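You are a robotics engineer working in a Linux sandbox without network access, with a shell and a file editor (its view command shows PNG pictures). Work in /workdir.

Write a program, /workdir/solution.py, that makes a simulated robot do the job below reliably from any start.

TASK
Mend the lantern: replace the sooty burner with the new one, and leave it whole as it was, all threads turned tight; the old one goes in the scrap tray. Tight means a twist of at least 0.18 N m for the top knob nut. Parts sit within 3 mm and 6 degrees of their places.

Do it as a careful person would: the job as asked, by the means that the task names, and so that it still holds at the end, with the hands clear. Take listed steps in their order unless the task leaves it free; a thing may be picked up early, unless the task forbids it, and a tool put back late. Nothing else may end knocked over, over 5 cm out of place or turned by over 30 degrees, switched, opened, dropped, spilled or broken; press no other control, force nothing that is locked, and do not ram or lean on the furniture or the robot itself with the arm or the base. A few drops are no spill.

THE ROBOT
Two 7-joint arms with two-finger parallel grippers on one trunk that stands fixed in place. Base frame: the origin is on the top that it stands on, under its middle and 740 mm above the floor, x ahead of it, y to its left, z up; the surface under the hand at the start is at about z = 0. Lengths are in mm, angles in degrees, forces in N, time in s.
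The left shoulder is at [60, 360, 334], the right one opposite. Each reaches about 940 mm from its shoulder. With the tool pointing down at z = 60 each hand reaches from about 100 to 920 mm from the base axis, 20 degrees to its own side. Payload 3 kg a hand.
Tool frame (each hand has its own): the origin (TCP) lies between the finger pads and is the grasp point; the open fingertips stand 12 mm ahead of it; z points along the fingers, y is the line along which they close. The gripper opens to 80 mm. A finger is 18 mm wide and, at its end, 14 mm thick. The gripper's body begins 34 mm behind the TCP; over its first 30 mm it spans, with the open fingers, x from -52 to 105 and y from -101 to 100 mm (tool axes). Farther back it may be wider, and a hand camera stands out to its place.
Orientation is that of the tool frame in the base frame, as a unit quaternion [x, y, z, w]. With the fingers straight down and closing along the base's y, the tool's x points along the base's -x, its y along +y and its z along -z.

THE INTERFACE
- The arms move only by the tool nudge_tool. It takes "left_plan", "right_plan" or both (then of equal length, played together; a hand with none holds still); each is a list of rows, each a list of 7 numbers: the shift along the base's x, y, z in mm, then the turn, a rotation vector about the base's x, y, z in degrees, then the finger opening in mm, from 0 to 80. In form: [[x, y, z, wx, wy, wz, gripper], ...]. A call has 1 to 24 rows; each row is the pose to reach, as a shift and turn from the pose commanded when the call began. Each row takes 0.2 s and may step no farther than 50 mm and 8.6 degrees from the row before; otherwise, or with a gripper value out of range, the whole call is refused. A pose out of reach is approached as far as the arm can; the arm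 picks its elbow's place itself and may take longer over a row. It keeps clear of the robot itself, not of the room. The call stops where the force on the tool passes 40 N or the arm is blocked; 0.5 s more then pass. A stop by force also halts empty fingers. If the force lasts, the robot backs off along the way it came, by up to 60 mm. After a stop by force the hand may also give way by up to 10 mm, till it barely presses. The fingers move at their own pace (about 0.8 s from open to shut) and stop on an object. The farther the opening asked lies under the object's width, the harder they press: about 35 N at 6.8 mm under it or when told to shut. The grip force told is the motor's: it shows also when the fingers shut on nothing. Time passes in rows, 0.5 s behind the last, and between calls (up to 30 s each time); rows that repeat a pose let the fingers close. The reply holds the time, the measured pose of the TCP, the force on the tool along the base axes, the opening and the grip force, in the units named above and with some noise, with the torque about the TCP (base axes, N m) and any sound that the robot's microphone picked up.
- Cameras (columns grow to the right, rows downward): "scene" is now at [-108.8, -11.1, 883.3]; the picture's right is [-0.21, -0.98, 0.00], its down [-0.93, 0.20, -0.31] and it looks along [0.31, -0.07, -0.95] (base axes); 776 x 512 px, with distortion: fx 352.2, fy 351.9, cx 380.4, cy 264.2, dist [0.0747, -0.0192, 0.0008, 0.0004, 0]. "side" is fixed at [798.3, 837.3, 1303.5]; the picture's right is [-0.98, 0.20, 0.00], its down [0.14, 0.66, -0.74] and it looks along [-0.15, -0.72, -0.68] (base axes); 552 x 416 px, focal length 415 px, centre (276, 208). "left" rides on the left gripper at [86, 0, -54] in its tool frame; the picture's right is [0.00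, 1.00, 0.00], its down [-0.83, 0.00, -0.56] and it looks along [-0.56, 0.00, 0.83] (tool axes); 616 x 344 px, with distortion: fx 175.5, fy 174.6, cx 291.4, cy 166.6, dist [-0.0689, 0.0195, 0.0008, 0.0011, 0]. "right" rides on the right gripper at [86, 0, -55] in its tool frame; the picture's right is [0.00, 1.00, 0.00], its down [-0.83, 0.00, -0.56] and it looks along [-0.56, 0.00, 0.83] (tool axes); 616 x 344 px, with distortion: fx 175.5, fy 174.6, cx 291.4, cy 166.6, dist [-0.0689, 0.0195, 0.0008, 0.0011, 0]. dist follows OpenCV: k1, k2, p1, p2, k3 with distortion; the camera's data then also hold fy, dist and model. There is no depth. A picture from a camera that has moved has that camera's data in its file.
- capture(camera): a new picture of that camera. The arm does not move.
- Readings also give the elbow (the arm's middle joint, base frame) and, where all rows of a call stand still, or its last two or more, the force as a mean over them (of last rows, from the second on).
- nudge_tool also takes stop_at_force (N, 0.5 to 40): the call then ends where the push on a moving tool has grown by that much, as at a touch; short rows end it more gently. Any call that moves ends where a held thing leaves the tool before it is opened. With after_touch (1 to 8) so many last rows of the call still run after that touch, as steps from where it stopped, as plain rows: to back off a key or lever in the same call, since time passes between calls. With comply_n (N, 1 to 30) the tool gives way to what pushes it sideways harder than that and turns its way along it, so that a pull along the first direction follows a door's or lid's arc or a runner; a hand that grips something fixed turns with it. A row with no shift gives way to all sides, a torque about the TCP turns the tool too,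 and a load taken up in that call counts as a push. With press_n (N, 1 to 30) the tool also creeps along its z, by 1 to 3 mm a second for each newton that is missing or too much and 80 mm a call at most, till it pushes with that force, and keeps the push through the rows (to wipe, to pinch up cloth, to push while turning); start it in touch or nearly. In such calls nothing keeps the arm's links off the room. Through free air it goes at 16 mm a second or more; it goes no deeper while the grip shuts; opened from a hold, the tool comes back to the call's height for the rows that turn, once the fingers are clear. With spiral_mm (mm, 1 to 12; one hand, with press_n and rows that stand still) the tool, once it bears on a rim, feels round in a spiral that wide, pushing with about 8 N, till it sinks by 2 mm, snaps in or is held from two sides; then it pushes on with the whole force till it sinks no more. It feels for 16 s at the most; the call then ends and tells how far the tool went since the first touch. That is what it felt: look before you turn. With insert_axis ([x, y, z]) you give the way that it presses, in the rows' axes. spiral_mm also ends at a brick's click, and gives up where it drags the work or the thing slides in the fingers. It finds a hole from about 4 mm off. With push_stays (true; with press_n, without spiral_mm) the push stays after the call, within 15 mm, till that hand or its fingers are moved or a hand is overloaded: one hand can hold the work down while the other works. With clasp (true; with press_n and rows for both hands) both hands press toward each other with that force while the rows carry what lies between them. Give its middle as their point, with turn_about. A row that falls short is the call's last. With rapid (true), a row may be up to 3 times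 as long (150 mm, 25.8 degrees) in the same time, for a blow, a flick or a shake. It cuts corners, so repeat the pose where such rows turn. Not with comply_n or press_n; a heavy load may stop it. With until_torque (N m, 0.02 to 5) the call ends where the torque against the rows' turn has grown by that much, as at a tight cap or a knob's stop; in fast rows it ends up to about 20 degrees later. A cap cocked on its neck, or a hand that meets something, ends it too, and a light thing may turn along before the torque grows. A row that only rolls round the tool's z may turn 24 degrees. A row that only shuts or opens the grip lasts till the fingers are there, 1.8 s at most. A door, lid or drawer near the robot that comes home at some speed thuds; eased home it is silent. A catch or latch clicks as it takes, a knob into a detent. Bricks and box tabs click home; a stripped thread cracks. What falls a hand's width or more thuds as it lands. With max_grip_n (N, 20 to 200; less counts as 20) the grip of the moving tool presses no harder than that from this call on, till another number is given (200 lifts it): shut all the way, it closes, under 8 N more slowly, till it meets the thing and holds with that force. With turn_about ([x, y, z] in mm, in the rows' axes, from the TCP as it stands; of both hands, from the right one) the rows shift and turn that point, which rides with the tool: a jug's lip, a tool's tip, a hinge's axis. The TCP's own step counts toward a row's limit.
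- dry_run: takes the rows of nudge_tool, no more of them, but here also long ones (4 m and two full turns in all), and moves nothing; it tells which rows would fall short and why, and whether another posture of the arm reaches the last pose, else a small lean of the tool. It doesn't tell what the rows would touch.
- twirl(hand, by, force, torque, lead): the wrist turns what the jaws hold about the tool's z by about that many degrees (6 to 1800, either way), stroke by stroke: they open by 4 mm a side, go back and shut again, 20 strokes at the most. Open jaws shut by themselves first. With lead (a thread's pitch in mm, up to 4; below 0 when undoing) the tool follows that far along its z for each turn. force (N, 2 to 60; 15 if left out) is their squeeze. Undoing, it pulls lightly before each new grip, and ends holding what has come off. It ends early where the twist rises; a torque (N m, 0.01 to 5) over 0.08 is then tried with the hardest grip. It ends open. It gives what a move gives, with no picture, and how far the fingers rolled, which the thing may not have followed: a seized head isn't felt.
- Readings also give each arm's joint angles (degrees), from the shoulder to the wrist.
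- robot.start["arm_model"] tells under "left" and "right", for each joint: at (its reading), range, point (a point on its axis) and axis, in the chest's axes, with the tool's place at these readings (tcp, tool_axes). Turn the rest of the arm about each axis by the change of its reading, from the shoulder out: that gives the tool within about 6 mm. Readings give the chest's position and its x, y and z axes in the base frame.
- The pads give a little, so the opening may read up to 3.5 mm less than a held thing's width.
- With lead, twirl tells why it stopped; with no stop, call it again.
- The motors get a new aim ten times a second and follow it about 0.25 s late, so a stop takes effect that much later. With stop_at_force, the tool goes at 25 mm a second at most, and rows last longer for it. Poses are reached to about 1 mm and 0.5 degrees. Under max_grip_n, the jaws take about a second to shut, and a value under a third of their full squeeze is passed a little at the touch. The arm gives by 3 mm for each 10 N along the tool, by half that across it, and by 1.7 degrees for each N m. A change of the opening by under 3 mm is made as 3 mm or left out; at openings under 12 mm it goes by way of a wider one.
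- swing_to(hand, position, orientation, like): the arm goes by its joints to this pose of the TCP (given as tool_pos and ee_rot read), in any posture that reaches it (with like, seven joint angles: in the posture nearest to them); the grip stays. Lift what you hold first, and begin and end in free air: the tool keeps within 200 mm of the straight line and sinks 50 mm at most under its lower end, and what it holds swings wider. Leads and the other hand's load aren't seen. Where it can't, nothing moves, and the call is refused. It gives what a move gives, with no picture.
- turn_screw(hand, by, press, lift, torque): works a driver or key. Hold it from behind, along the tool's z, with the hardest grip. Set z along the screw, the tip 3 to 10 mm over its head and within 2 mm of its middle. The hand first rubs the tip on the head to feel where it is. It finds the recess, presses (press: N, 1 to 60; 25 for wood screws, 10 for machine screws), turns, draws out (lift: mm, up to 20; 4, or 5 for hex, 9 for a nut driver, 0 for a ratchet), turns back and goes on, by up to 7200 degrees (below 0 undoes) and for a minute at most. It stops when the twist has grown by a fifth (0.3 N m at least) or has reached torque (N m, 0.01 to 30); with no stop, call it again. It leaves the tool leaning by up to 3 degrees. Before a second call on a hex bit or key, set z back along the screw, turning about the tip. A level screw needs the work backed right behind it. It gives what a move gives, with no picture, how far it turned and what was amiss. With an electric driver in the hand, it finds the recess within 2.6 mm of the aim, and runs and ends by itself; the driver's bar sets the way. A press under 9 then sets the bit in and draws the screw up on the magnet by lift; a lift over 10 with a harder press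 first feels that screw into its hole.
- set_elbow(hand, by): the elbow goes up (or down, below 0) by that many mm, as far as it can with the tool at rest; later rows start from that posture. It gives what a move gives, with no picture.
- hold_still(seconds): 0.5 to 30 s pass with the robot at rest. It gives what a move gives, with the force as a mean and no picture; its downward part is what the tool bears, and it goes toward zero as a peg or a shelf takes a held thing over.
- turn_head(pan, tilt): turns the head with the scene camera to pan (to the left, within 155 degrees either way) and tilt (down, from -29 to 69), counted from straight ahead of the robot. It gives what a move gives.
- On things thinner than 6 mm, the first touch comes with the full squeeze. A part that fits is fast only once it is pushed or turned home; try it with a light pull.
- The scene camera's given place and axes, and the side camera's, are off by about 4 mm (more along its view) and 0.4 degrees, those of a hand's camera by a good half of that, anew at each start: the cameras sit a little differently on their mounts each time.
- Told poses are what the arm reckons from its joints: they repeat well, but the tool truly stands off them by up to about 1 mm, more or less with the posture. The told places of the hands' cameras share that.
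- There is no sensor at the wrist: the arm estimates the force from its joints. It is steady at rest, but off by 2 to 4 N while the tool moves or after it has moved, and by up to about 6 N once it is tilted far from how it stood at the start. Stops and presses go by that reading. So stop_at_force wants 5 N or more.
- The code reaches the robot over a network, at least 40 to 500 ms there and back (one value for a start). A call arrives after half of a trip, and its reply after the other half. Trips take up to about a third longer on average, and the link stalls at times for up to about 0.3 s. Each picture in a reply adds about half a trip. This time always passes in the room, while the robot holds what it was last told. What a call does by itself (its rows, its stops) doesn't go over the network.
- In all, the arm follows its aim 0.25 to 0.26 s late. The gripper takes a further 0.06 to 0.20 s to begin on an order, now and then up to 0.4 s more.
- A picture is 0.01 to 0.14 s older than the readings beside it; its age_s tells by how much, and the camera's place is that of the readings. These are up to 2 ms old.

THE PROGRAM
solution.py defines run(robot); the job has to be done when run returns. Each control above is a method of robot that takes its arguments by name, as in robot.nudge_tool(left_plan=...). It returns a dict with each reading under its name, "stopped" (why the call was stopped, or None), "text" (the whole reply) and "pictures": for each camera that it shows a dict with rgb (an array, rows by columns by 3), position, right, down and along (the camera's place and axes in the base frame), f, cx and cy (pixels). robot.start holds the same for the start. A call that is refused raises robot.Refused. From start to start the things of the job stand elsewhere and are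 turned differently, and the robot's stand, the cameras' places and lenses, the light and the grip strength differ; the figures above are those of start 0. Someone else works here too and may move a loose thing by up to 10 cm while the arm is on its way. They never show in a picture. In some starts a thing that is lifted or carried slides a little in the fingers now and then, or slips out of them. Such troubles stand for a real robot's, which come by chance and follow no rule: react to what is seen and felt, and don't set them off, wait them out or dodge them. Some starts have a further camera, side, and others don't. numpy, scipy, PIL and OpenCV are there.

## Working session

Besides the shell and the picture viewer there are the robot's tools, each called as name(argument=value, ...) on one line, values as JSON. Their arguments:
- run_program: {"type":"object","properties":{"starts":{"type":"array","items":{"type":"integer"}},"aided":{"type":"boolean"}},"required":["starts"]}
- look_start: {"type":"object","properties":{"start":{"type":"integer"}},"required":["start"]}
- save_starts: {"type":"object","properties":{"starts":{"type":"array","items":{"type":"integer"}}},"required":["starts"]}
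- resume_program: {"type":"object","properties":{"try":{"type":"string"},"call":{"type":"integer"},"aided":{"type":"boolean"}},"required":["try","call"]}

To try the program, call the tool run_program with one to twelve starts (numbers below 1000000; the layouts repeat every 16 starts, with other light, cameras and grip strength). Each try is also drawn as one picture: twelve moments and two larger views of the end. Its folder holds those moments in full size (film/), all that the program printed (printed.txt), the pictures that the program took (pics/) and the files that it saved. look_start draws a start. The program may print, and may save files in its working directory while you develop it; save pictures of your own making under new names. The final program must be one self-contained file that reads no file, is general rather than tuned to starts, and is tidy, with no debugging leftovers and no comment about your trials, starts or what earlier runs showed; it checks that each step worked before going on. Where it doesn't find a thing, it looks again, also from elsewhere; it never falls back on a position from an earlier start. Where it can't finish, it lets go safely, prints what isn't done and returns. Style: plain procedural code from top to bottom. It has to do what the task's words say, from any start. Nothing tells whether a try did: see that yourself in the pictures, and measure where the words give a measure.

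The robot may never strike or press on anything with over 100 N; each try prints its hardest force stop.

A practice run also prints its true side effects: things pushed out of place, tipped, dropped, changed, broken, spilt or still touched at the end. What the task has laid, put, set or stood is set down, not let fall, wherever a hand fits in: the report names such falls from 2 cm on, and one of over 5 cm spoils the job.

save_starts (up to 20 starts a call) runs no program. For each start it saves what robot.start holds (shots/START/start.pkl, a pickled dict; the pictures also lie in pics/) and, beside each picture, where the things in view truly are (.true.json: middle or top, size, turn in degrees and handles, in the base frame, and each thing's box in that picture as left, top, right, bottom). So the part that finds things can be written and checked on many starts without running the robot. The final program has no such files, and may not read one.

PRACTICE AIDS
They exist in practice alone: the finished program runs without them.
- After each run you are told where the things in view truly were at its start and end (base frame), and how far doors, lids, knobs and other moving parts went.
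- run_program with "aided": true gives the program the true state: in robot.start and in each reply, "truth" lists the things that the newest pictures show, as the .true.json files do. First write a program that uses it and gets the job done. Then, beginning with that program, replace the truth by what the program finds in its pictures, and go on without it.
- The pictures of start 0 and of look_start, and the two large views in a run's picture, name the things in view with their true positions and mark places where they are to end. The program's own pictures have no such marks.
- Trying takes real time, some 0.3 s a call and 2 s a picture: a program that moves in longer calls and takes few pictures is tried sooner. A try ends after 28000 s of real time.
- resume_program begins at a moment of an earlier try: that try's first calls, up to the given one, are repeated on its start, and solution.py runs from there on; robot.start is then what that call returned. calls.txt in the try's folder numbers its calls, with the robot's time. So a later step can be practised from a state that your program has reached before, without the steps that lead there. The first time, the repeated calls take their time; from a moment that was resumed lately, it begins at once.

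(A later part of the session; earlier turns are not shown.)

View /workdir/pics/m0.png

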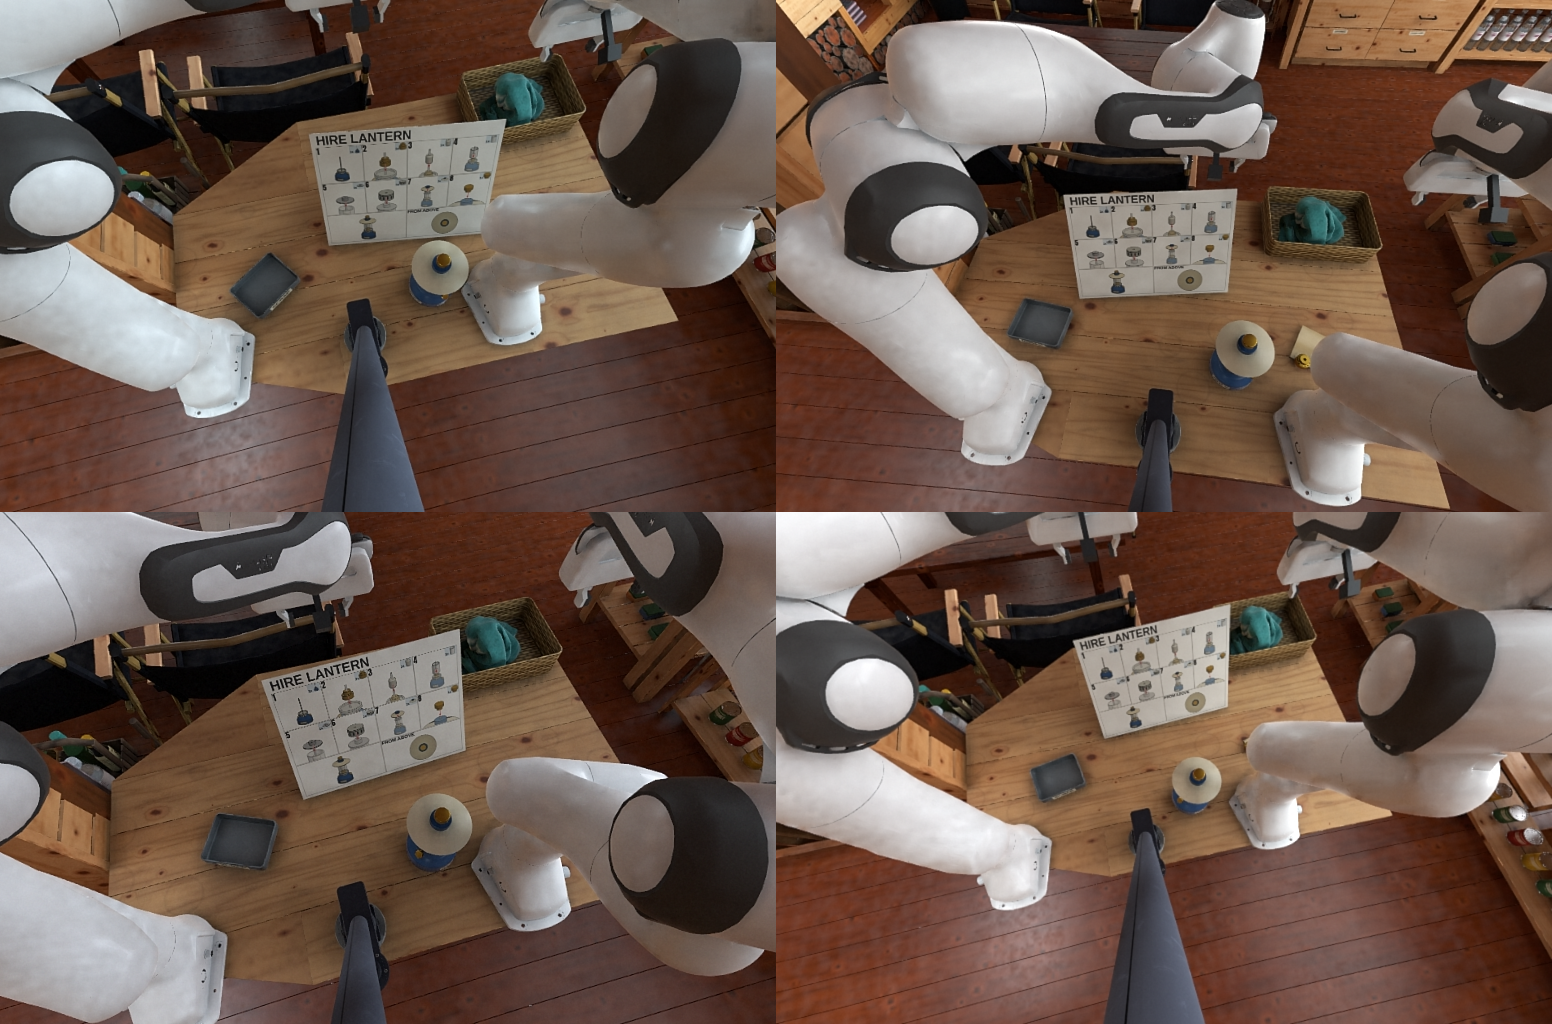

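View /workdir/pics/m1.png

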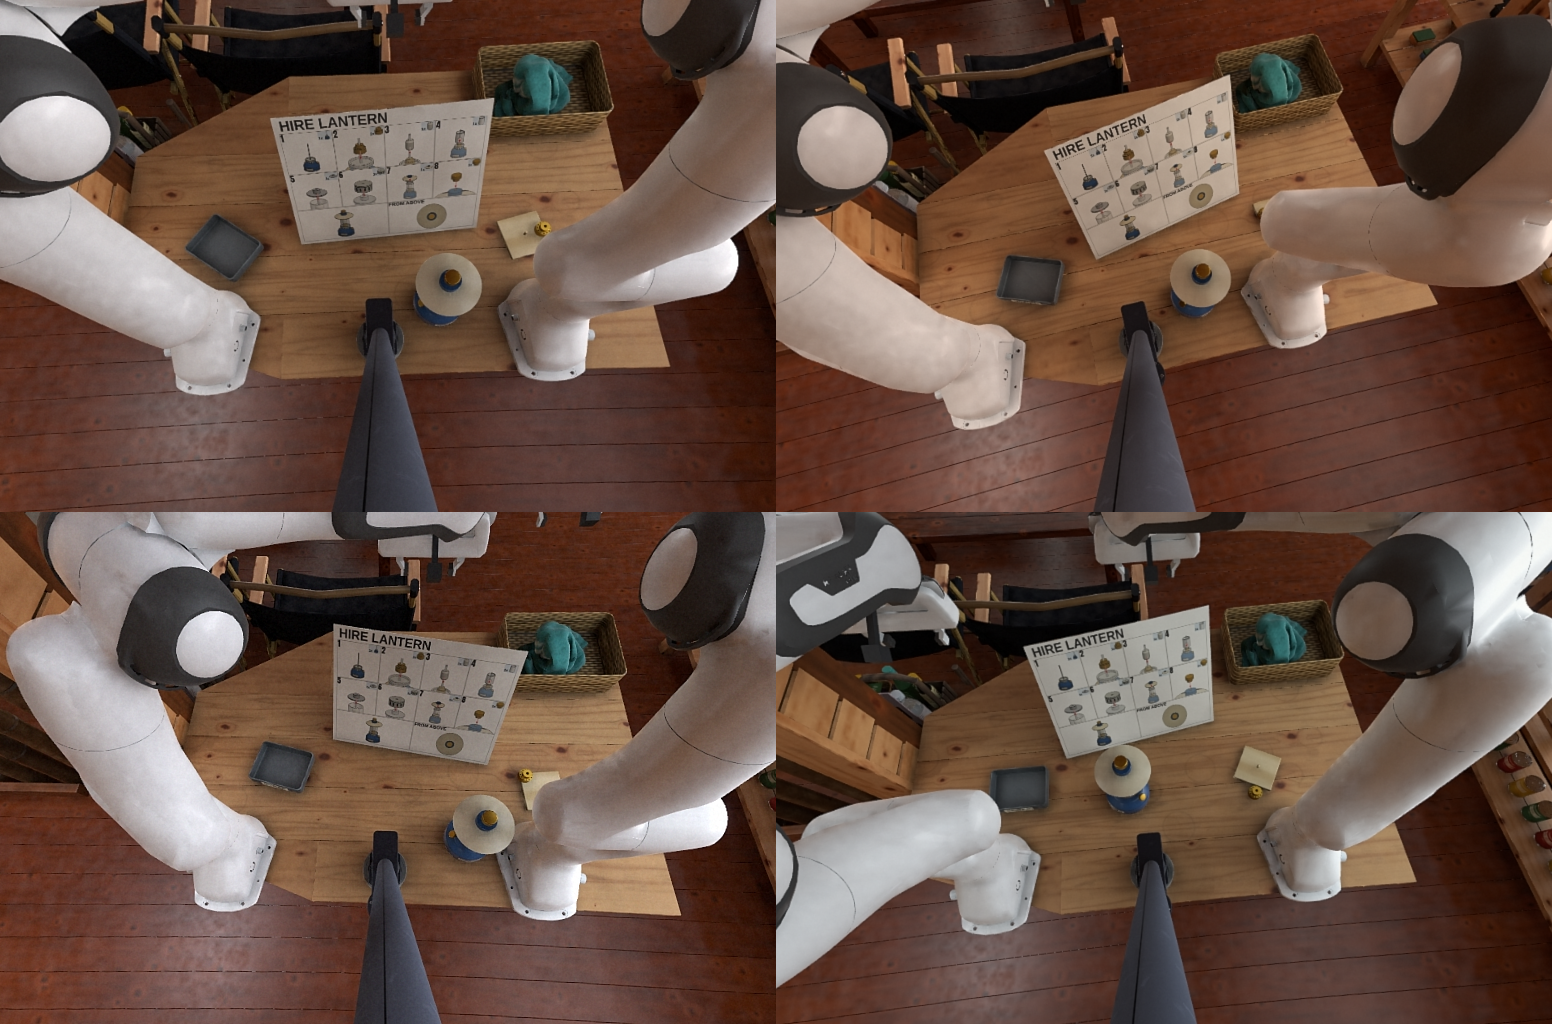

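View /workdir/pics/m2.png

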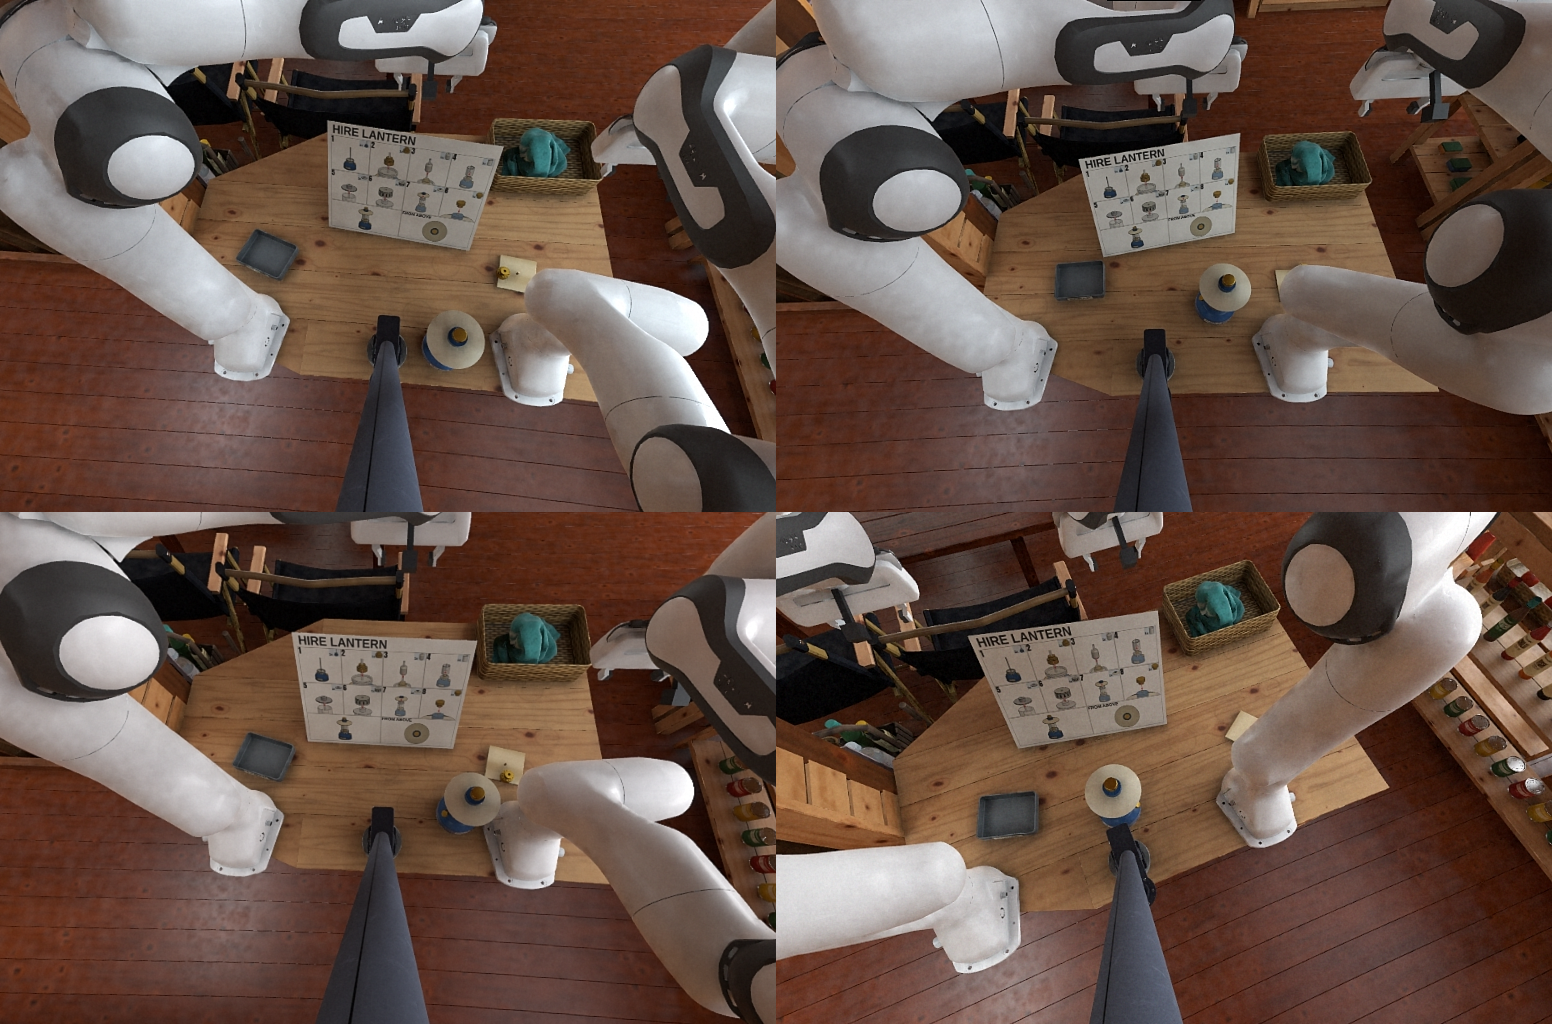

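View /workdir/pics/m3.png

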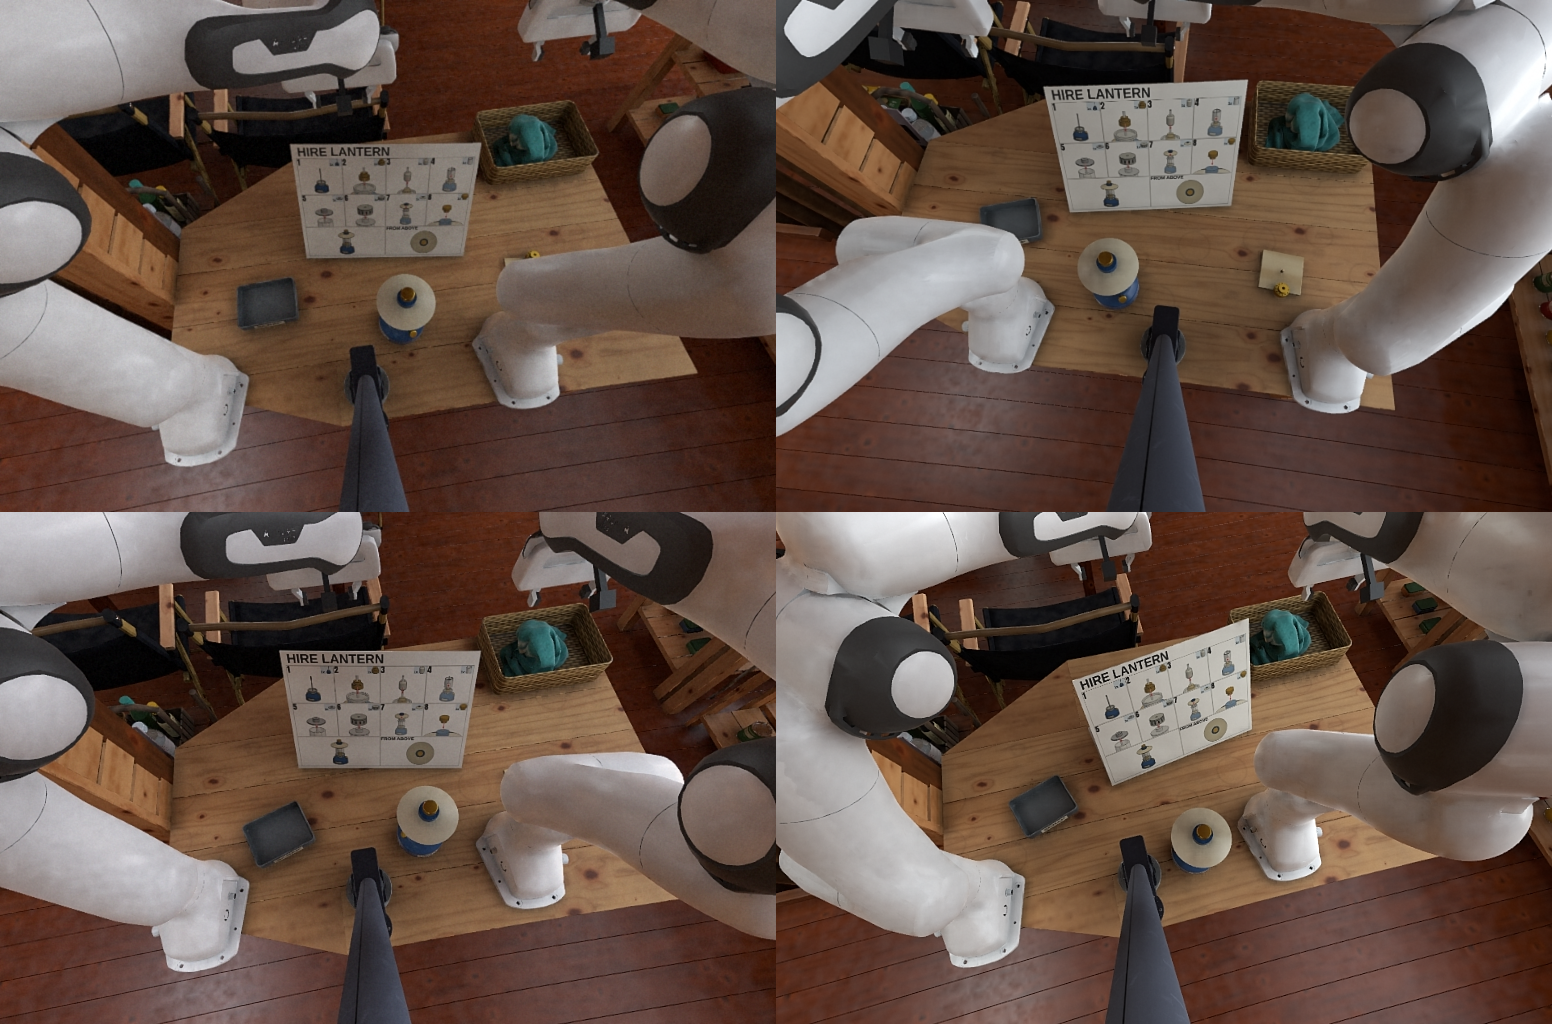

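```bash
mkdir -p /workdir/dev; cd /workdir/dev; cat > kin.py <<'EOF'
import numpy as np, pickle
from scipy.spatial.transform import Rotation as Rot
np.set_printoptions(precision=1, suppress=True, linewidth=160)
def load(s): return pickle.load(open(f'/workdir/shots/{s}/start.pkl','rb'))
def ray(p,u,v):
    import cv2
    K=np.array([[p['f'],0,p['cx']],[0,p.get('fy',p['f']),p['cy']],[0,0,1.]])
    n=cv2.undistortPoints(np.array([[[u,v]]],float),K,np.array(p.get('dist',np.zeros(5)),float))[0,0]
    return np.array(p['right'])*n[0]+np.array(p['down'])*n[1]+np.array(p['along'])
def hit(p,u,v,z=0):
    d=ray(p,u,v); o=np.array(p['position']); return o+d*(z-o[2])/d[2]
if __name__=='__main__':
    for s in [0,1,7]:
        d=load(s)
        for h in ['left','right']:
            m=d['arm_model'][h]
            P=np.array(m['point']);A=np.array(m['axis']);tcp=np.array(m['tcp']);T=np.array(m['tool_axes']).T
            # go to zero configuration
            for i in range(6,-1,-1):
                R=Rot.from_rotvec(-np.radians(m['at'][i])*A[i]/np.linalg.norm(A[i])).as_matrix()
                for j in range(i+1,7):
                    P[j]=P[i]+R@(P[j]-P[i]);A[j]=R@A[j]
                tcp=P[i]+R@(tcp-P[i]);T=R@T
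            print(s,h);print(np.hstack([P,A]).tolist().__repr__()[:0],np.hstack([P,A]).round(1).tolist(),tcp,T.round(2).tolist())
    p=load(0)['pictures']['scene']
    print('pole',hit(p,365,338), 'corners',[hit(p,*q) for q in [(172,222),(300,124),(440,98),(585,150),(678,321),(340,395),(255,383),(172,300)]])
    p=load(4)['pictures']['scene']
    print('pole',hit(p,380,340), 'corners',[hit(p,*q) for q in [(137,160),(290,76),(470,73),(610,135),(669,367),(290,379),(250,370),(125,220)]])
    p=load(13)['pictures']['scene']
    print('pole',hit(p,1163-776,346), 'corners',[hit(p,q[0]-776,q[1]) for q in [(920,145),(1045,100),(1365,140),(1395,409),(1060,380)]])
EOF
python3 kin.py
```

```text
0 left
 [[60.0, 360.0, 0.0, 0.0, 0.0, -1.0], [60.0, 360.0, 0.0, -0.0, 1.0, 0.0], [60.0, 360.0, 316.1, -0.0, -0.0, -1.0], [142.5, 360.0, 316.0, -0.0, 1.0, 0.0], [60.0, 359.9, 700.0, -0.0, 0.0, -1.0], [60.0, 359.9, 700.0, -0.0, 1.0, 0.0], [-28.0, 359.9, 807.0, 0.0, 0.0, -1.0]] [-28. 360. 907.] [[1.0, -0.0, -0.0], [0.0, 1.0, -0.0], [0.0, 0.0, 1.0]]
0 right
 [[60.0, -360.0, 0.0, 0.0, 0.0, 1.0], [60.0, -360.0, 0.0, -0.0, 1.0, 0.0], [60.0, -360.0, 316.0, -0.0, 0.0, 1.0], [142.5, -360.0, 316.1, -0.0, 1.0, 0.0], [60.0, -360.0, 700.1, 0.0, -0.0, 1.0], [60.0, -360.0, 700.1, -0.0, 1.0, 0.0], [-28.0, -360.1, 807.1, -0.0, -0.0, 1.0]] [ -28.  -360.1  907.1] [[1.0, 0.0, -0.0], [-0.0, 1.0, -0.0], [0.0, 0.0, 1.0]]
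1 left
 [[60.0, 360.0, 0.0, 0.0, 0.0, -1.0], [60.0, 360.0, 0.0, -0.0, 1.0, 0.0], [60.0, 360.0, 316.0, 0.0, 0.0, -1.0], [142.5, 360.0, 316.0, -0.0, 1.0, -0.0], [59.9, 360.0, 700.1, 0.0, -0.0, -1.0], [59.9, 360.0, 700.1, 0.0, 1.0, -0.0], [-28.1, 360.0, 806.9, 0.0, -0.0, -1.0]] [-28.2 360.1 906.9] [[1.0, 0.0, -0.0], [-0.0, 1.0, 0.0], [0.0, -0.0, 1.0]]
1 right
 [[60.0, -360.0, 0.0, 0.0, 0.0, 1.0], [60.0, -360.0, 0.0, 0.0, 1.0, 0.0], [60.0, -360.0, 316.1, 0.0, 0.0, 1.0], [142.5, -360.0, 316.0, 0.0, 1.0, -0.0], [60.0, -360.0, 700.0, -0.0, 0.0, 1.0], [60.0, -360.0, 700.0, 0.0, 1.0, -0.0], [-28.0, -360.0, 807.0, -0.0, 0.0, 1.0]] [ -28. -360.  907.] [[1.0, 0.0, -0.0], [-0.0, 1.0, 0.0], [0.0, -0.0, 1.0]]
7 left
 [[60.0, 360.0, 0.0, 0.0, 0.0, -1.0], [60.0, 360.0, 0.0, -0.0, 1.0, 0.0], [60.0, 360.0, 316.0, 0.0, 0.0, -1.0], [142.5, 360.0, 316.0, -0.0, 1.0, 0.0], [60.0, 360.0, 700.0, -0.0, 0.0, -1.0], [60.0, 360.0, 700.0, -0.0, 1.0, 0.0], [-28.1, 359.9, 807.0, -0.0, 0.0, -1.0]] [-28.1 359.9 907. ] [[1.0, -0.0, 0.0], [0.0, 1.0, -0.0], [-0.0, 0.0, 1.0]]
7 right
 [[60.0, -360.0, 0.0, 0.0, 0.0, 1.0], [60.0, -360.0, 0.0, 0.0, 1.0, 0.0], [60.0, -360.0, 316.1, 0.0, -0.0, 1.0], [142.5, -359.9, 316.0, 0.0, 1.0, 0.0], [60.0, -360.0, 700.0, 0.0, -0.0, 1.0], [60.0, -360.0, 700.0, 0.0, 1.0, 0.0], [-28.0, -360.0, 807.0, 0.0, -0.0, 1.0]] [ -27.9 -360.   907. ] [[1.0, 0.0, 0.0], [-0.0, 1.0, -0.0], [-0.0, 0.0, 1.0]]
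pole [-2.1  4.6  0. ] corners [array([413. , 448.7,   0. ]), array([661.2,  68.3,   0. ]), array([ 664.5, -366.3,   -0. ]), array([ 390.5, -720.4,    0. ]), array([-115.8, -743.4,    0. ]), array([-116.8,   87. ,    0. ]), array([-47., 276.,   0.]), array([195.7, 456.1,   0. ])]
pole [ 9.7 -5.9  0. ] corners [array([481.7, 579.7,   0. ]), array([732.6, 210.1,  -0. ]), array([ 722.9, -278.8,    0. ]), array([ 507.5, -609.8,    0. ]), array([ -64.4, -605.1,    0. ]), array([-63.3, 187.3,   0. ]), array([-40.8, 272.2,   0. ]), array([318.8, 584.5,   0. ])]
pole [-1.6  2.8  0. ] corners [array([464.4, 718.9,   0. ]), array([658.6, 417.7,   0. ]), array([ 619.9, -486.6,    0. ]), array([ -71.6, -503.9,    0. ]), array([-100.7,  223.9,    0. ])]
```

```bash
cd /workdir/dev; cat > lib0.py <<'EOF'
import numpy as np, cv2
from scipy.spatial.transform import Rotation as Rot
np.set_printoptions(precision=1, suppress=True, linewidth=160)
LO=np.array([-164,-99,-164,6,-164,-33,-209.]); HI=np.array([164,99,164,174,164,179,119.])
def zero_model(hand):
    s=1 if hand=='left' else -1
    P=np.array([[0,0,0],[0,0,0],[0,0,316],[82.5,0,316],[0,0,700],[0,0,700],[-88,0,807.]])+[60,360*s,334]
    A=np.array([[0,0,-s],[0,1,0],[0,0,-s],[0,1,0],[0,0,-s],[0,1,0],[0,0,-s]],float)
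    return P,A,np.array([60-88,360*s,334+907.])
def rot(a,deg):
    return Rot.from_rotvec(np.radians(deg)*np.asarray(a,float)).as_matrix()
def fk(hand,q,full=False):
    P,A,t=zero_model(hand); R=np.eye(3); o=np.zeros(3); pts=[];axs=[];Rs=[]
    for i in range(7):
        p=R@P[i]+o; a=R@A[i]; pts.append(p); axs.append(a)
        M=rot(a,q[i]); R=M@R; o=M@(o-p)+p; Rs.append((R,o))
    if full: return R@t+o,R,np.array(pts),np.array(axs),Rs
    return R@t+o,R
def ik(hand,pos,R,q0,it=60):
    q=np.array(q0,float)
    for k in range(it):
        p,Rq,pts,axs,_=fk(hand,q,True)
        e=np.r_[pos-p,300*Rot.from_matrix(R@Rq.T).as_rotvec()]
        if np.abs(e).max()<0.05: return q
        J=np.vstack([np.cross(axs,p-pts).T,300*axs.T])
        dq=np.degrees(J.T@np.linalg.solve(J@J.T+100*np.eye(6),e))
        dq*=min(1,20/np.abs(dq).max())
        q=np.clip(q+dq,LO,HI)
    return None
def tool_R(az,tilt,cam_up=True):
    """fingers point toward azimuth az, tilt degrees up from straight down"""
    a=np.radians(az);t=np.radians(tilt)
    h=np.array([np.cos(a),np.sin(a),0]);z=h*np.sin(t)-np.array([0,0,1])*np.cos(t)
    x=h*np.cos(t)+np.array([0,0,1])*np.sin(t)
    if not cam_up:x=-x
    return np.column_stack([x,np.cross(z,x),z])
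def solutions(hand,pos,R,n=40,seed=0):
    rng=np.random.default_rng(seed);out=[]
    for k in range(n):
        q=ik(hand,np.array(pos,float),R,rng.uniform(LO,HI)*0.8+0.1*(LO+HI))
        if q is not None: out.append(q)
    return out
def margin(q): return min((q-LO).min(),(HI-q).min())
EOF
python3 -c "
from lib0 import *
print(fk('left',[41.2, 9.7, 6.8, 90.0, -1.1, 80.4, 48.1]))
for pos,R in [((164,-171,87),tool_R(-100,90)),((164,-171,87),tool_R(-100,75)),((164,-171,100),tool_R(-100,50,False)),((21,-146,87),tool_R(-130,80)),((129,128,87),tool_R(-100,80))]:
    print(pos)
    S=solutions('left',pos,R,60); S.sort(key=lambda q:-margin(q))
    for q in S[:8]:
        f=fk('left',q,True);print(q,round(margin(q)),'elbow',f[2][3],'wrist',f[2][4])
"
```

```text
(array([476.2, -92.1, 441.7]), array([[-1., -0., -0.],
       [-0.,  1., -0.],
       [ 0., -0., -1.]]))
(164, -171, 87)
[  1.4  63.4  54.3 136.6 126.2  51.5 -29.1] 36 elbow [362.4 285.6 432.4] wrist [242.1  25.4 163.9]
[ 18.9  46.7  41.  139.  132.6  66.9 -17.3] 31 elbow [300.6 220.5 505.3] wrist [225.7  28.3 171. ]
[ 28.8  41.3  32.8 139.9 135.9  72.6 -12.4] 28 elbow [266.8 195.3 525.8] wrist [218.5  29.6 173. ]
[ 29.4  41.   32.3 139.9 136.1  72.9 -12.1] 28 elbow [264.8 193.9 526.7] wrist [218.1  29.7 173. ]
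[ -4.   71.2  57.9 135.5 124.3  44.7 -34.2] 28 elbow [377.4 311.9 394.3] wrist [248.6  24.3 159.8]
[ 49.5  35.1  15.3 141.3 142.1  81.1  -4.1] 22 elbow [203.8 158.1 546.7] wrist [206.1  31.8 174.8]
[ 69.8  33.5  -2.2 142.4 148.   87.1   3.2] 16 elbow [146.8 132.7 551.9] wrist [195.1  33.7 174.9]
[ 73.7  33.6  -5.5 142.6 149.2  88.2   4.6] 15 elbow [135.7 128.6 551.6] wrist [193.   34.1 174.7]
(164, -171, 87)
[ 10.4  47.1  53.3 137.1 141.8  43.  -22.8] 22 elbow [308.7 247.1 513. ] wrist [228.6  -0.7 219. ]
[  7.1  50.8  55.9 136.5 141.8  40.4 -26.5] 22 elbow [323.6 258.2 497.8] wrist [233.8  -1.  216.7]
[ 27.1  34.8  39.3 139.1 143.2  52.2 -10. ] 21 elbow [243.4 207.3 556.9] wrist [209.9   1.2 224.3]
[ -2.7  66.2  62.6 133.9 144.   30.6 -42.9] 20 elbow [367.5 301.3 426.9] wrist [254.8  -0.9 202.9]
[ 38.5  30.4  29.3 140.  144.5  56.2  -4.5] 19 elbow [208.8 190.3 570.1] wrist [201.6   2.4 225.3]
[ -4.2  69.2  63.4 133.3 144.9  28.9 -46.4] 19 elbow [373.  309.1 411.9] wrist [258.8  -0.6 199.2]
[ 75.4  26.   -4.4 141.8 148.9  65.3   8.2] 15 elbow [119.5 156.1 582.1] wrist [182.4   5.9 224.7]
[ 78.3  26.1  -7.  141.9 149.3  65.9   9.2] 15 elbow [112.8 154.1 581.9] wrist [181.    6.2 224.5]
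(164, -171, 100)
[ 128.2   29.1  -48.6  137.1  137.5   40.4 -138.1] 26 elbow [-16.  163.4 583.4] wrist [126.3 -46.1 283.2]
[ -50.8  -29.6  130.5  137.2  137.5   40.8 -137.5] 26 elbow [-19.5 163.1 582.1] wrist [125.8 -45.6 282.8]
[ -54.8  -27.7  134.2  136.8  137.5   39.1 -139.7] 26 elbow [ -5.9 164.3 587. ] wrist [128.  -47.4 284.5]
[ 118.9   25.3  -39.7  136.2  137.7   36.8 -142.8] 26 elbow [ 13.2 166.2 592.7] wrist [131.3 -50.  286.7]
[ -40.9  -36.7  121.3  138.4  138.    46.3 -130.7] 26 elbow [-62.8 160.6 561.6] wrist [119.5 -39.6 277. ]
[ 110.7   23.   -31.8  135.6  138.    34.3 -146.3] 26 elbow [ 34.3 168.7 597.4] wrist [135.3 -52.7 289.1]
[  95.4   20.7  -17.   134.6  138.9   30.6 -152. ] 25 elbow [ 66.5 173.2 601.8] wrist [142.2 -56.8 292.6]
[  91.    20.3  -12.8  134.4  139.3   29.6 -153.6] 25 elbow [ 74.9 174.5 602.4] wrist [144.1 -57.9 293.4]
(21, -146, 87)
[ 25.8  43.3  48.2 140.1 115.8  49.   -6.8] 34 elbow [264.4 193.  526.4] wrist [150.3  -8.2 209. ]
[ 36.1  36.6  38.9 141.  118.4  56.5  -3. ] 33 elbow [223.3 176.6 549.3] wrist [145.7  -4.5 209.5]
[  7.7  66.6  63.6 137.2 110.6  26.3 -18.8] 32 elbow [351.9 246.  426. ] wrist [164.4 -19.1 205. ]
[  7.   68.1  64.2 137.  110.4  25.  -19.6] 31 elbow [355.3 249.1 418.8] wrist [165.3 -19.8 204.6]
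[ 78.   27.8   0.3 143.2 126.6  74.4   7.3] 31 elbow [105.5 144.6 575.2] wrist [133.8   5.7 208.9]
[ 81.5  27.7  -3.  143.4 127.2  75.6   8. ] 31 elbow [ 96.8 143.  575.3] wrist [132.9   6.5 208.8]
[ 87.   27.9  -8.1 143.6 128.3  77.5   9.3] 30 elbow [ 83.1 140.7 574.9] wrist [131.5   7.7 208.5]
[ 87.4  28.   -8.5 143.6 128.4  77.6   9.4] 30 elbow [ 82.1 140.5 574.8] wrist [131.4   7.8 208.5]
(129, 128, 87)
[ -83.7   93.    39.6  158.1  141.3  -17.9 -104.1] 6 elbow [146.3 664.7 254.2] wrist [249.1 317.6 101.8]
[-89.9  96.7  43.  162.2 122.  -22.1 -82.1] 2 elbow [116.8 666.7 237.1] wrist [249.9 311.6 134.8]
[ 110.   -85.9 -161.9  156.1 -153.3  -16.8 -185.8] 2 elbow [193.7 652.8 278.5] wrist [158.2 345.3  36.7]
[ -72.3   87.1   21.7  154.9 -164.   -16.3 -172.4] 0 elbow [186.3 655.1 273.6] wrist [178.4 341.7  37. ]
[ -72.3   87.1   21.7  154.9 -164.   -16.3 -172.4] 0 elbow [186.3 655.1 273.6] wrist [178.4 341.7  37. ]
[ 107.7  -87.1 -158.3  154.9 -164.   -16.3 -172.4] 0 elbow [186.3 655.1 273.6] wrist [178.4 341.7  37. ]
[ -65.    83.5   12.4  159.6 -134.   -19.  -209. ] 0 elbow [212.5 645.4 289.8] wrist [124.7 349.3  47.2]
[ -65.    83.5   12.4  159.6 -134.   -19.  -209. ] 0 elbow [212.5 645.4 289.8] wrist [124.7 349.3  47.2]
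```

```bash
cd /workdir/dev; cat > mot0.py <<'EOF'
import time
state={}
def upd(r):
    state['r']=r; return r
def pose(h):
    r=state['r']; return np.array(r[h+'_tool_pos'],float),Rot.from_quat(r[h+'_ee_rot']).as_matrix()
def joints(h): return np.array(state['r'][h+'_joint angles'],float)
def brief(h,r=None):
    r=r or state['r']
    print('   t',r['time_s'],h,r[h+'_tool_pos'],'F',r[h+'_wrist_force'],'T',r[h+'_torque'],'gap',r[h+'_finger_gap'],r[h+'_finger_force'],'q',r[h+'_joint angles'],'stop',r['stopped'])
def line(robot,h,pos,R=None,gap=80,step=40,rstep=7,**kw):
    p0,R0=pose(h); R=R0 if R is None else R
    d=np.array(pos,float)-p0; w=np.degrees(Rot.from_matrix(R@R0.T).as_rotvec())
    n=int(max(1,np.ceil(np.linalg.norm(d)/step),np.ceil(np.linalg.norm(w)/rstep)))
    rows=[[*(d*k/n),*(w*k/n),gap] for k in range(1,min(n,24)+1)]
    r=upd(robot.nudge_tool(**{h+'_plan':[[float(x) for x in a] for a in rows]},**kw)); brief(h)
    if n>24 and not r['stopped']: return line(robot,h,pos,R,gap,step,rstep,**kw)
    return r
def swing(robot,h,pos,R,like=None):
    if like is None:
        S=solutions(h,pos,R,30); q0=joints(h)
        like=min(S,key=lambda q:np.linalg.norm(q-q0)-3*min(margin(q),25))
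    r=upd(robot.swing_to(hand=h,position=[float(x) for x in pos],orientation=[float(x) for x in Rot.from_matrix(R).as_quat()],like=[float(x) for x in like])); brief(h)
    return r
def snap(robot,cam):
    r=upd(robot.capture(camera=cam)); return r['pictures'][cam]
EOF
cat > e1.py <<'EOF'
def run(robot):
    upd(robot.start)
    t=time.time()
    r=line(robot,'left',(300,0,380)); print(r['text']); print(list(r['pictures']),time.time()-t)
    # leaflet
    for y in (150,50,-40):
        line(robot,'left',(290,y,200),tool_R(180,-25,True)); snap(robot,'left')
    line(robot,'left',(230,-20,330),tool_R(180,0,True))
    swing(robot,'left',(180,-40,300),tool_R(-100,75))
    snap(robot,'left');snap(robot,'scene')
    for z,t in ((230,75),(180,85),(130,90),(90,90)):
        line(robot,'left',(180,-80,z),tool_R(-100,t)); snap(robot,'left')
    snap(robot,'scene');snap(robot,'side')
    line(robot,'left',(180,-80,170),tool_R(-100,110)); snap(robot,'left')
    line(robot,'left',(180,-80,120),tool_R(-100,110)); snap(robot,'left')
EOF
cat lib0.py mot0.py e1.py > ../solution.py; python3 -c "
from lib0 import *
print(tool_R(180,-25,True), tool_R(180,0,True))"
```

```text
[[-0.9  0.   0.4]
 [ 0.   1.  -0. ]
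 [-0.4  0.  -0.9]] [[-1.  0. -0.]
 [ 0.  1.  0.]
 [ 0.  0. -1.]]
```

run_program(starts=[1], aided=true)

```text
start 1: the program crashed; ended at 6 s after 3 calls; force stops 0; side effects: none; picture: runs/002_start1/film.png
truly, at the start (base frame, mm): hire lantern tank middle [164.0, -171.0, 99.0], turned -125.0 degrees; burner middle [195.0, -345.0, 21.0], turned -171.0 degrees; lantern shade middle [165.0, -170.0, 175.0], turned -125.0 degrees; top knob nut middle [165.0, -170.0, 200.0], turned -125.0 degrees; sooty burner middle [165.0, -170.0, 87.0], turned -125.0 degrees; scrap tray top [229.0, 334.0, 4.0], turned -98.0 degrees; lantern leaflet middle [440.0, 58.0, 133.0], turned -82.0 degrees; teal t-shirt middle [621.0, -416.0, 37.0], its own corners (two of the hem, then the upper outer ends) [[542.0, -420.0, 6.0], [614.0, -412.0, 6.0], [670.0, -514.0, 6.0], [566.0, -339.0, 6.0]], the middle of its top edge [705.0, -438.0, 10.0], 21% lying open; washing basket middle [618.0, -425.0, 40.0], turned -90.0 degrees; spare part stand middle [230.0, -383.0, 11.0], turned -115.0 degrees
truly, at the end (base frame, mm): hire lantern tank middle [164.0, -171.0, 99.0], turned -125.0 degrees; burner middle [195.0, -345.0, 21.0], turned -171.0 degrees; lantern shade middle [165.0, -170.0, 175.0], turned -125.0 degrees; top knob nut middle [165.0, -170.0, 200.0], turned -125.0 degrees; sooty burner middle [165.0, -170.0, 87.0], turned -125.0 degrees; scrap tray top [229.0, 334.0, 4.0], turned -98.0 degrees; lantern leaflet middle [440.0, 58.0, 133.0], turned -82.0 degrees; scrap tray middle [229.0, 334.0, 15.0], turned -98.0 degrees; teal t-shirt middle [621.0, -416.0, 37.0], its own corners (two of the hem, then the upper outer ends) [[542.0, -420.0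, 6.0], [614.0, -412.0, 6.0], [670.0, -514.0, 6.0], [566.0, -339.0, 6.0]], the middle of its top edge [705.0, -438.0, 10.0], 21% lying open; washing basket middle [618.0, -425.0, 40.0], turned -90.0 degrees; spare part stand middle [230.0, -383.0, 11.0], turned -115.0 degrees
   t 1.7 left [299.4, 0.5, 380.2] F [3.6, -0.1, 1.4] T [0.06, 0.22, -0.06] gap 80.0 0.0 q [38.5, -23.0, 15.9, 134.5, 6.6, 67.8, 50.6] stop None
time_s: 1.7
left_tool_pos: [299.4, 0.5, 380.2]
left_ee_rot: [0.001, 1.0, 0.0, 0.001]
left_wrist_force: [3.6, -0.1, 1.4]
left_torque: [0.06, 0.22, -0.06]
left_finger_gap: 80.0
left_finger_force: 0.0
left_joint angles: [38.5, -23.0, 15.9, 134.5, 6.6, 67.8, 50.6]
left_elbow: [5.9, 374.1, 656.0]
right_tool_pos: [440.5, -524.2, 356.2]
right_ee_rot: [0.0, 1.0, 0.0, 0.0]
right_wrist_force: [0.2, 0.0, 0.8]
right_torque: [-0.03, 0.07, -0.1]
right_finger_gap: 80.0
right_finger_force: 0.1
right_joint angles: [-23.7, -24.4, 0.3, 140.1, 0.2, 64.2, -23.5]
right_elbow: [10.0, -337.0, 656.0]
left joints allow a turn about the tool's z of: [320.0, -100.0]
chest position: [0.1, 0.1, 333.9]
chest axes: [[1.0, 0.0001, 0.0], [-0.0001, 1.0, 0.0], [0.0, 0.0, 1.0]]
head pan, tilt: [5.4, 58.8]
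[] 1.305250644683838
   t 5.5 left [290.8, 149.7, 200.1] F [2.6, 1.8, 0.8] T [-0.21, 0.26, -0.04] gap 80.0 0.1 q [-1.7, -90.8, 85.7, 173.9, 83.9, 66.1, 4.6] stop None
Traceback (most recent call last):
  File "solution.py", line 76, in run
    line(robot,'left',(290,y,200),tool_R(180,-25,True)); snap(robot,'left')
    ~~~~^^^^^^^^^^^^^^^^^^^^^^^^^^^^^^^^^^^^^^^^^^^^^^^
  File "solution.py", line 55, in line
    p0,R0=pose(h); R=R0 if R is None else R
          ~~~~^^^
  File "solution.py", line 49, in pose
    r=state['r']; return np.array(r[h+'_tool_pos'],float),Rot.from_quat(r[h+'_ee_rot']).as_matrix()
                                  ~^^^^^^^^^^^^^^^
KeyError: 'left_tool_pos'
```

```bash
cd /workdir/dev; sed -i "s/    r=upd(robot.capture(camera=cam)); return/    r=robot.capture(camera=cam); state['c']=r; return/" mot0.py
cat > e1.py <<'EOF'
def run(robot):
    upd(robot.start)
    t=time.time()
    r=line(robot,'left',(300,-30,380))
    # leaflet
    line(robot,'left',(330,-30,230),tool_R(180,-20,True)); snap(robot,'left'); print({k:v for k,v in state['c'].items() if k not in('pictures','truth')})
    line(robot,'left',(330,-30,150),tool_R(180,-20,True)); snap(robot,'left')
    line(robot,'left',(330,50,150),tool_R(180,-10,True)); snap(robot,'left')
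    line(robot,'left',(330,50,230),tool_R(180,-10,True)); snap(robot,'left')
    line(robot,'left',(350,150,230),tool_R(180,-5,True)); snap(robot,'left')
    line(robot,'left',(260,-20,360),tool_R(180,0,True))
    swing(robot,'left',(180,-80,300),tool_R(-100,75))
    snap(robot,'left');snap(robot,'scene')
    for z,t in ((230,75),(180,85),(130,90),(90,90)):
        line(robot,'left',(180,-90,z),tool_R(-100,t)); snap(robot,'left')
    snap(robot,'scene');snap(robot,'side')
    line(robot,'left',(180,-90,170),tool_R(-100,110)); snap(robot,'left')
    line(robot,'left',(180,-90,130),tool_R(-100,110)); snap(robot,'left')
EOF
cat lib0.py mot0.py e1.py > ../solution.py
```

```text
(no output)
```

run_program(starts=[1], aided=true)

```text
start 1: the program ran to its end; ended at 23 s after 29 calls; force stops 0; side effects: none; picture: runs/003_start1/film.png
truly, at the start (base frame, mm): hire lantern tank middle [164.0, -171.0, 99.0], turned -125.0 degrees; burner middle [195.0, -345.0, 21.0], turned -171.0 degrees; lantern shade middle [165.0, -170.0, 175.0], turned -125.0 degrees; top knob nut middle [165.0, -170.0, 200.0], turned -125.0 degrees; sooty burner middle [165.0, -170.0, 87.0], turned -125.0 degrees; scrap tray top [229.0, 334.0, 4.0], turned -98.0 degrees; lantern leaflet middle [440.0, 58.0, 133.0], turned -82.0 degrees; teal t-shirt middle [621.0, -416.0, 37.0], its own corners (two of the hem, then the upper outer ends) [[542.0, -420.0, 6.0], [614.0, -412.0, 6.0], [670.0, -514.0, 6.0], [566.0, -339.0, 6.0]], the middle of its top edge [705.0, -438.0, 10.0], 21% lying open; washing basket middle [618.0, -425.0, 40.0], turned -90.0 degrees; spare part stand middle [230.0, -383.0, 11.0], turned -115.0 degrees
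truly, at the end (base frame, mm): hire lantern tank middle [164.0, -171.0, 99.0], turned -125.0 degrees; burner middle [195.0, -345.0, 21.0], turned -171.0 degrees; gauze mantle middle [165.0, -170.0, 117.0], turned -125.0 degrees; lantern globe middle [165.0, -170.0, 110.0], turned -125.0 degrees; heat shield middle [165.0, -170.0, 153.0], turned -125.0 degrees; lantern shade middle [165.0, -170.0, 175.0], turned -125.0 degrees; top knob nut middle [165.0, -170.0, 200.0], turned -125.0 degrees; sooty burner middle [165.0, -170.0, 87.0], turned -125.0 degrees; scrap tray top [229.0, 334.0, 4.0], turned -98.0 degrees; lantern leaflet middle [440.0, 58.0, 133.0], turned -82.0 degrees; spare part stand middle [230.0, -383.0, 11.0], turned -115.0 degrees; teal t-shirt middle [621.0, -416.0, 37.0], its own corners (two of the hem, then the upper outer ends) [[542.0, -420.0, 6.0], [614.0, -412.0, 6.0], [670.0, -514.0, 6.0], [566.0, -339.0, 6.0]], the middle of its top edge [705.0, -438.0, 10.0], 21% lying open; washing basket middle [618.0, -425.0, 40.0], turned -90.0 degrees; scrap tray middle [229.0, 334.0, 15.0], turned -98.0 degrees
   t 1.6 left [299.4, -29.5, 380.1] F [2.5, -0.1, 1.2] T [0.06, 0.12, -0.04] gap 80.0 0.0 q [39.3, -18.5, 17.5, 130.4, 5.7, 67.3, 53.5] stop None
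   t 3.0 left [330.9, -31.0, 230.0] F [1.0, -0.1, 1.9] T [-0.09, 0.1, 0.1] gap 80.0 0.0 q [30.1, -7.7, 28.1, 146.2, -24.7, 32.7, 78.1] stop None
{'stopped': None, 'text': 'taken', 'taken': ''}
   t 4.4 left [329.4, -29.2, 149.7] F [1.9, -1.9, 2.4] T [0.11, 0.28, 0.19] gap 80.0 0.1 q [27.1, 5.2, 28.1, 146.0, -48.7, 25.2, 98.6] stop None
   t 5.8 left [330.2, 50.0, 150.2] F [2.9, 0.4, 2.6] T [-0.07, 0.28, -0.08] gap 80.0 0.1 q [23.8, -4.7, 25.7, 158.1, -16.7, 20.2, 65.3] stop None
   t 7.0 left [329.1, 49.5, 230.3] F [1.5, -0.2, -1.0] T [-0.16, 0.17, -0.08] gap 80.0 0.1 q [31.9, -18.2, 19.9, 156.0, -2.5, 34.9, 53.0] stop None
   t 8.4 left [350.0, 150.6, 229.5] F [1.8, -0.3, 1.0] T [0.0, 0.02, 0.07] gap 80.0 0.0 q [29.4, -26.8, 8.4, 163.5, 0.4, 39.0, 36.6] stop None
   t 10.4 left [259.8, -20.5, 360.4] F [3.0, 0.8, -0.6] T [-0.07, 0.39, -0.01] gap 80.0 0.1 q [38.6, -23.2, 21.6, 136.7, 9.0, 65.7, 55.2] stop None
   t 14.3 left [180.4, -79.7, 299.7] F [0.4, 0.2, 2.2] T [-0.02, -0.03, -0.31] gap 80.0 0.0 q [46.9, -23.8, 20.5, 161.5, 130.4, 48.9, 37.5] stop None
   t 15.7 left [179.6, -89.9, 229.5] F [1.5, 2.1, 0.9] T [-0.16, 0.1, -0.31] gap 80.0 0.0 q [44.2, -9.0, 22.1, 159.7, 137.2, 54.4, 22.1] stop None
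   t 16.9 left [179.9, -90.4, 181.6] F [3.0, 3.0, 2.5] T [0.26, -0.13, -0.6] gap 80.0 0.0 q [40.9, 6.7, 19.4, 159.5, 138.3, 72.6, 7.6] stop None
   t 18.3 left [180.3, -89.7, 129.2] F [-0.2, 0.3, 1.4] T [-0.08, -0.02, -0.28] gap 80.0 0.0 q [39.2, 22.7, 16.6, 155.7, 134.8, 83.7, -2.5] stop None
   t 19.3 left [180.0, -90.2, 89.8] F [1.2, 1.2, 2.2] T [0.13, -0.03, -0.39] gap 80.0 0.0 q [39.3, 31.8, 14.8, 151.6, 132.0, 86.0, -6.9] stop None
   t 21.1 left [179.8, -89.7, 170.3] F [0.1, 0.1, 0.9] T [0.01, -0.1, -0.46] gap 80.0 0.1 q [35.2, 30.2, 16.1, 154.1, 127.1, 105.3, -7.9] stop None
   t 22.3 left [179.7, -90.2, 129.3] F [-0.6, 0.2, 2.1] T [0.21, -0.06, -0.27] gap 80.0 0.0 q [35.9, 39.8, 13.9, 149.0, 123.2, 107.6, -12.4] stop None
```

```bash
cd /workdir; ls runs/003_start1 runs/003_start1/pics runs/003_start1/film; cat > dev/mont.py <<'EOF'
import sys,cv2,numpy as np
def mont(files,out,cols=2,scale=1.0,crop=None,label=True):
    ims=[]
    for f in files:
        im=cv2.imread(f) if isinstance(f,str) else f
        if crop: im=im[crop[1]:crop[3],crop[0]:crop[2]]
        im=cv2.resize(im,None,fx=scale,fy=scale,interpolation=cv2.INTER_CUBIC if scale>=1 else cv2.INTER_AREA)
        if label and isinstance(f,str): cv2.putText(im,f.split('/')[-1][:-4],(4,14),0,0.5,(0,255,0),1)
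        ims.append(im)
    H=max(i.shape[0] for i in ims);W=max(i.shape[1] for i in ims)
    rows=(len(ims)+cols-1)//cols
    M=np.zeros((rows*H,cols*W,3),np.uint8)
    for k,i in enumerate(ims): M[k//cols*H:k//cols*H+i.shape[0],k%cols*W:k%cols*W+i.shape[1]]=i
    cv2.imwrite(out,M)
if __name__=='__main__':
    out,cols,scale,crop=sys.argv[1:5]
    mont(sys.argv[5:],out,int(cols),float(scale),None if crop=='-' else [int(x) for x in crop.split(',')])
EOF

```

```text
runs/003_start1:
calls.txt
film
film.png
pics
printed.txt
solution.py

runs/003_start1/film:
00_0s.png
01_0s.png
02_6s.png
03_6s.png
04_14s.png
05_14s.png
06_15s.png
07_15s.png
08_20s.png
09_20s.png
10_23s.png
11_23s.png

runs/003_start1/pics:
000_left.json
000_left.png
000_right.json
000_right.png
000_scene.json
000_scene.png
000_side.json
000_side.png
003_left.json
003_left.png
005_left.json
005_left.png
008_left.json
008_left.png
010_left.json
010_left.png
012_left.json
012_left.png
016_left.json
016_left.png
017_scene.json
017_scene.png
019_left.json
019_left.png
021_left.json
021_left.png
023_left.json
023_left.png
025_left.json
025_left.png
026_scene.json
026_scene.png
027_side.json
027_side.png
029_left.json
029_left.png
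031_left.json
031_left.png
```

```bash
cd /workdir; P=runs/003_start1/pics; python3 - <<'EOF'
import sys; sys.path.insert(0,'dev')
from mont import *
P='runs/003_start1/pics/'
ims=[cv2.rotate(cv2.imread(P+f+'_left.png'),cv2.ROTATE_180) for f in ['003','005','008','010','012']]
mont(ims[:4],'pics/a.png',2,1.3)
mont([P+f+'_left.png' for f in ['016','019','021','023','025','029']],'pics/b.png',3,2,crop=(160,0,430,344))
EOF
```

```text
(no output)
```

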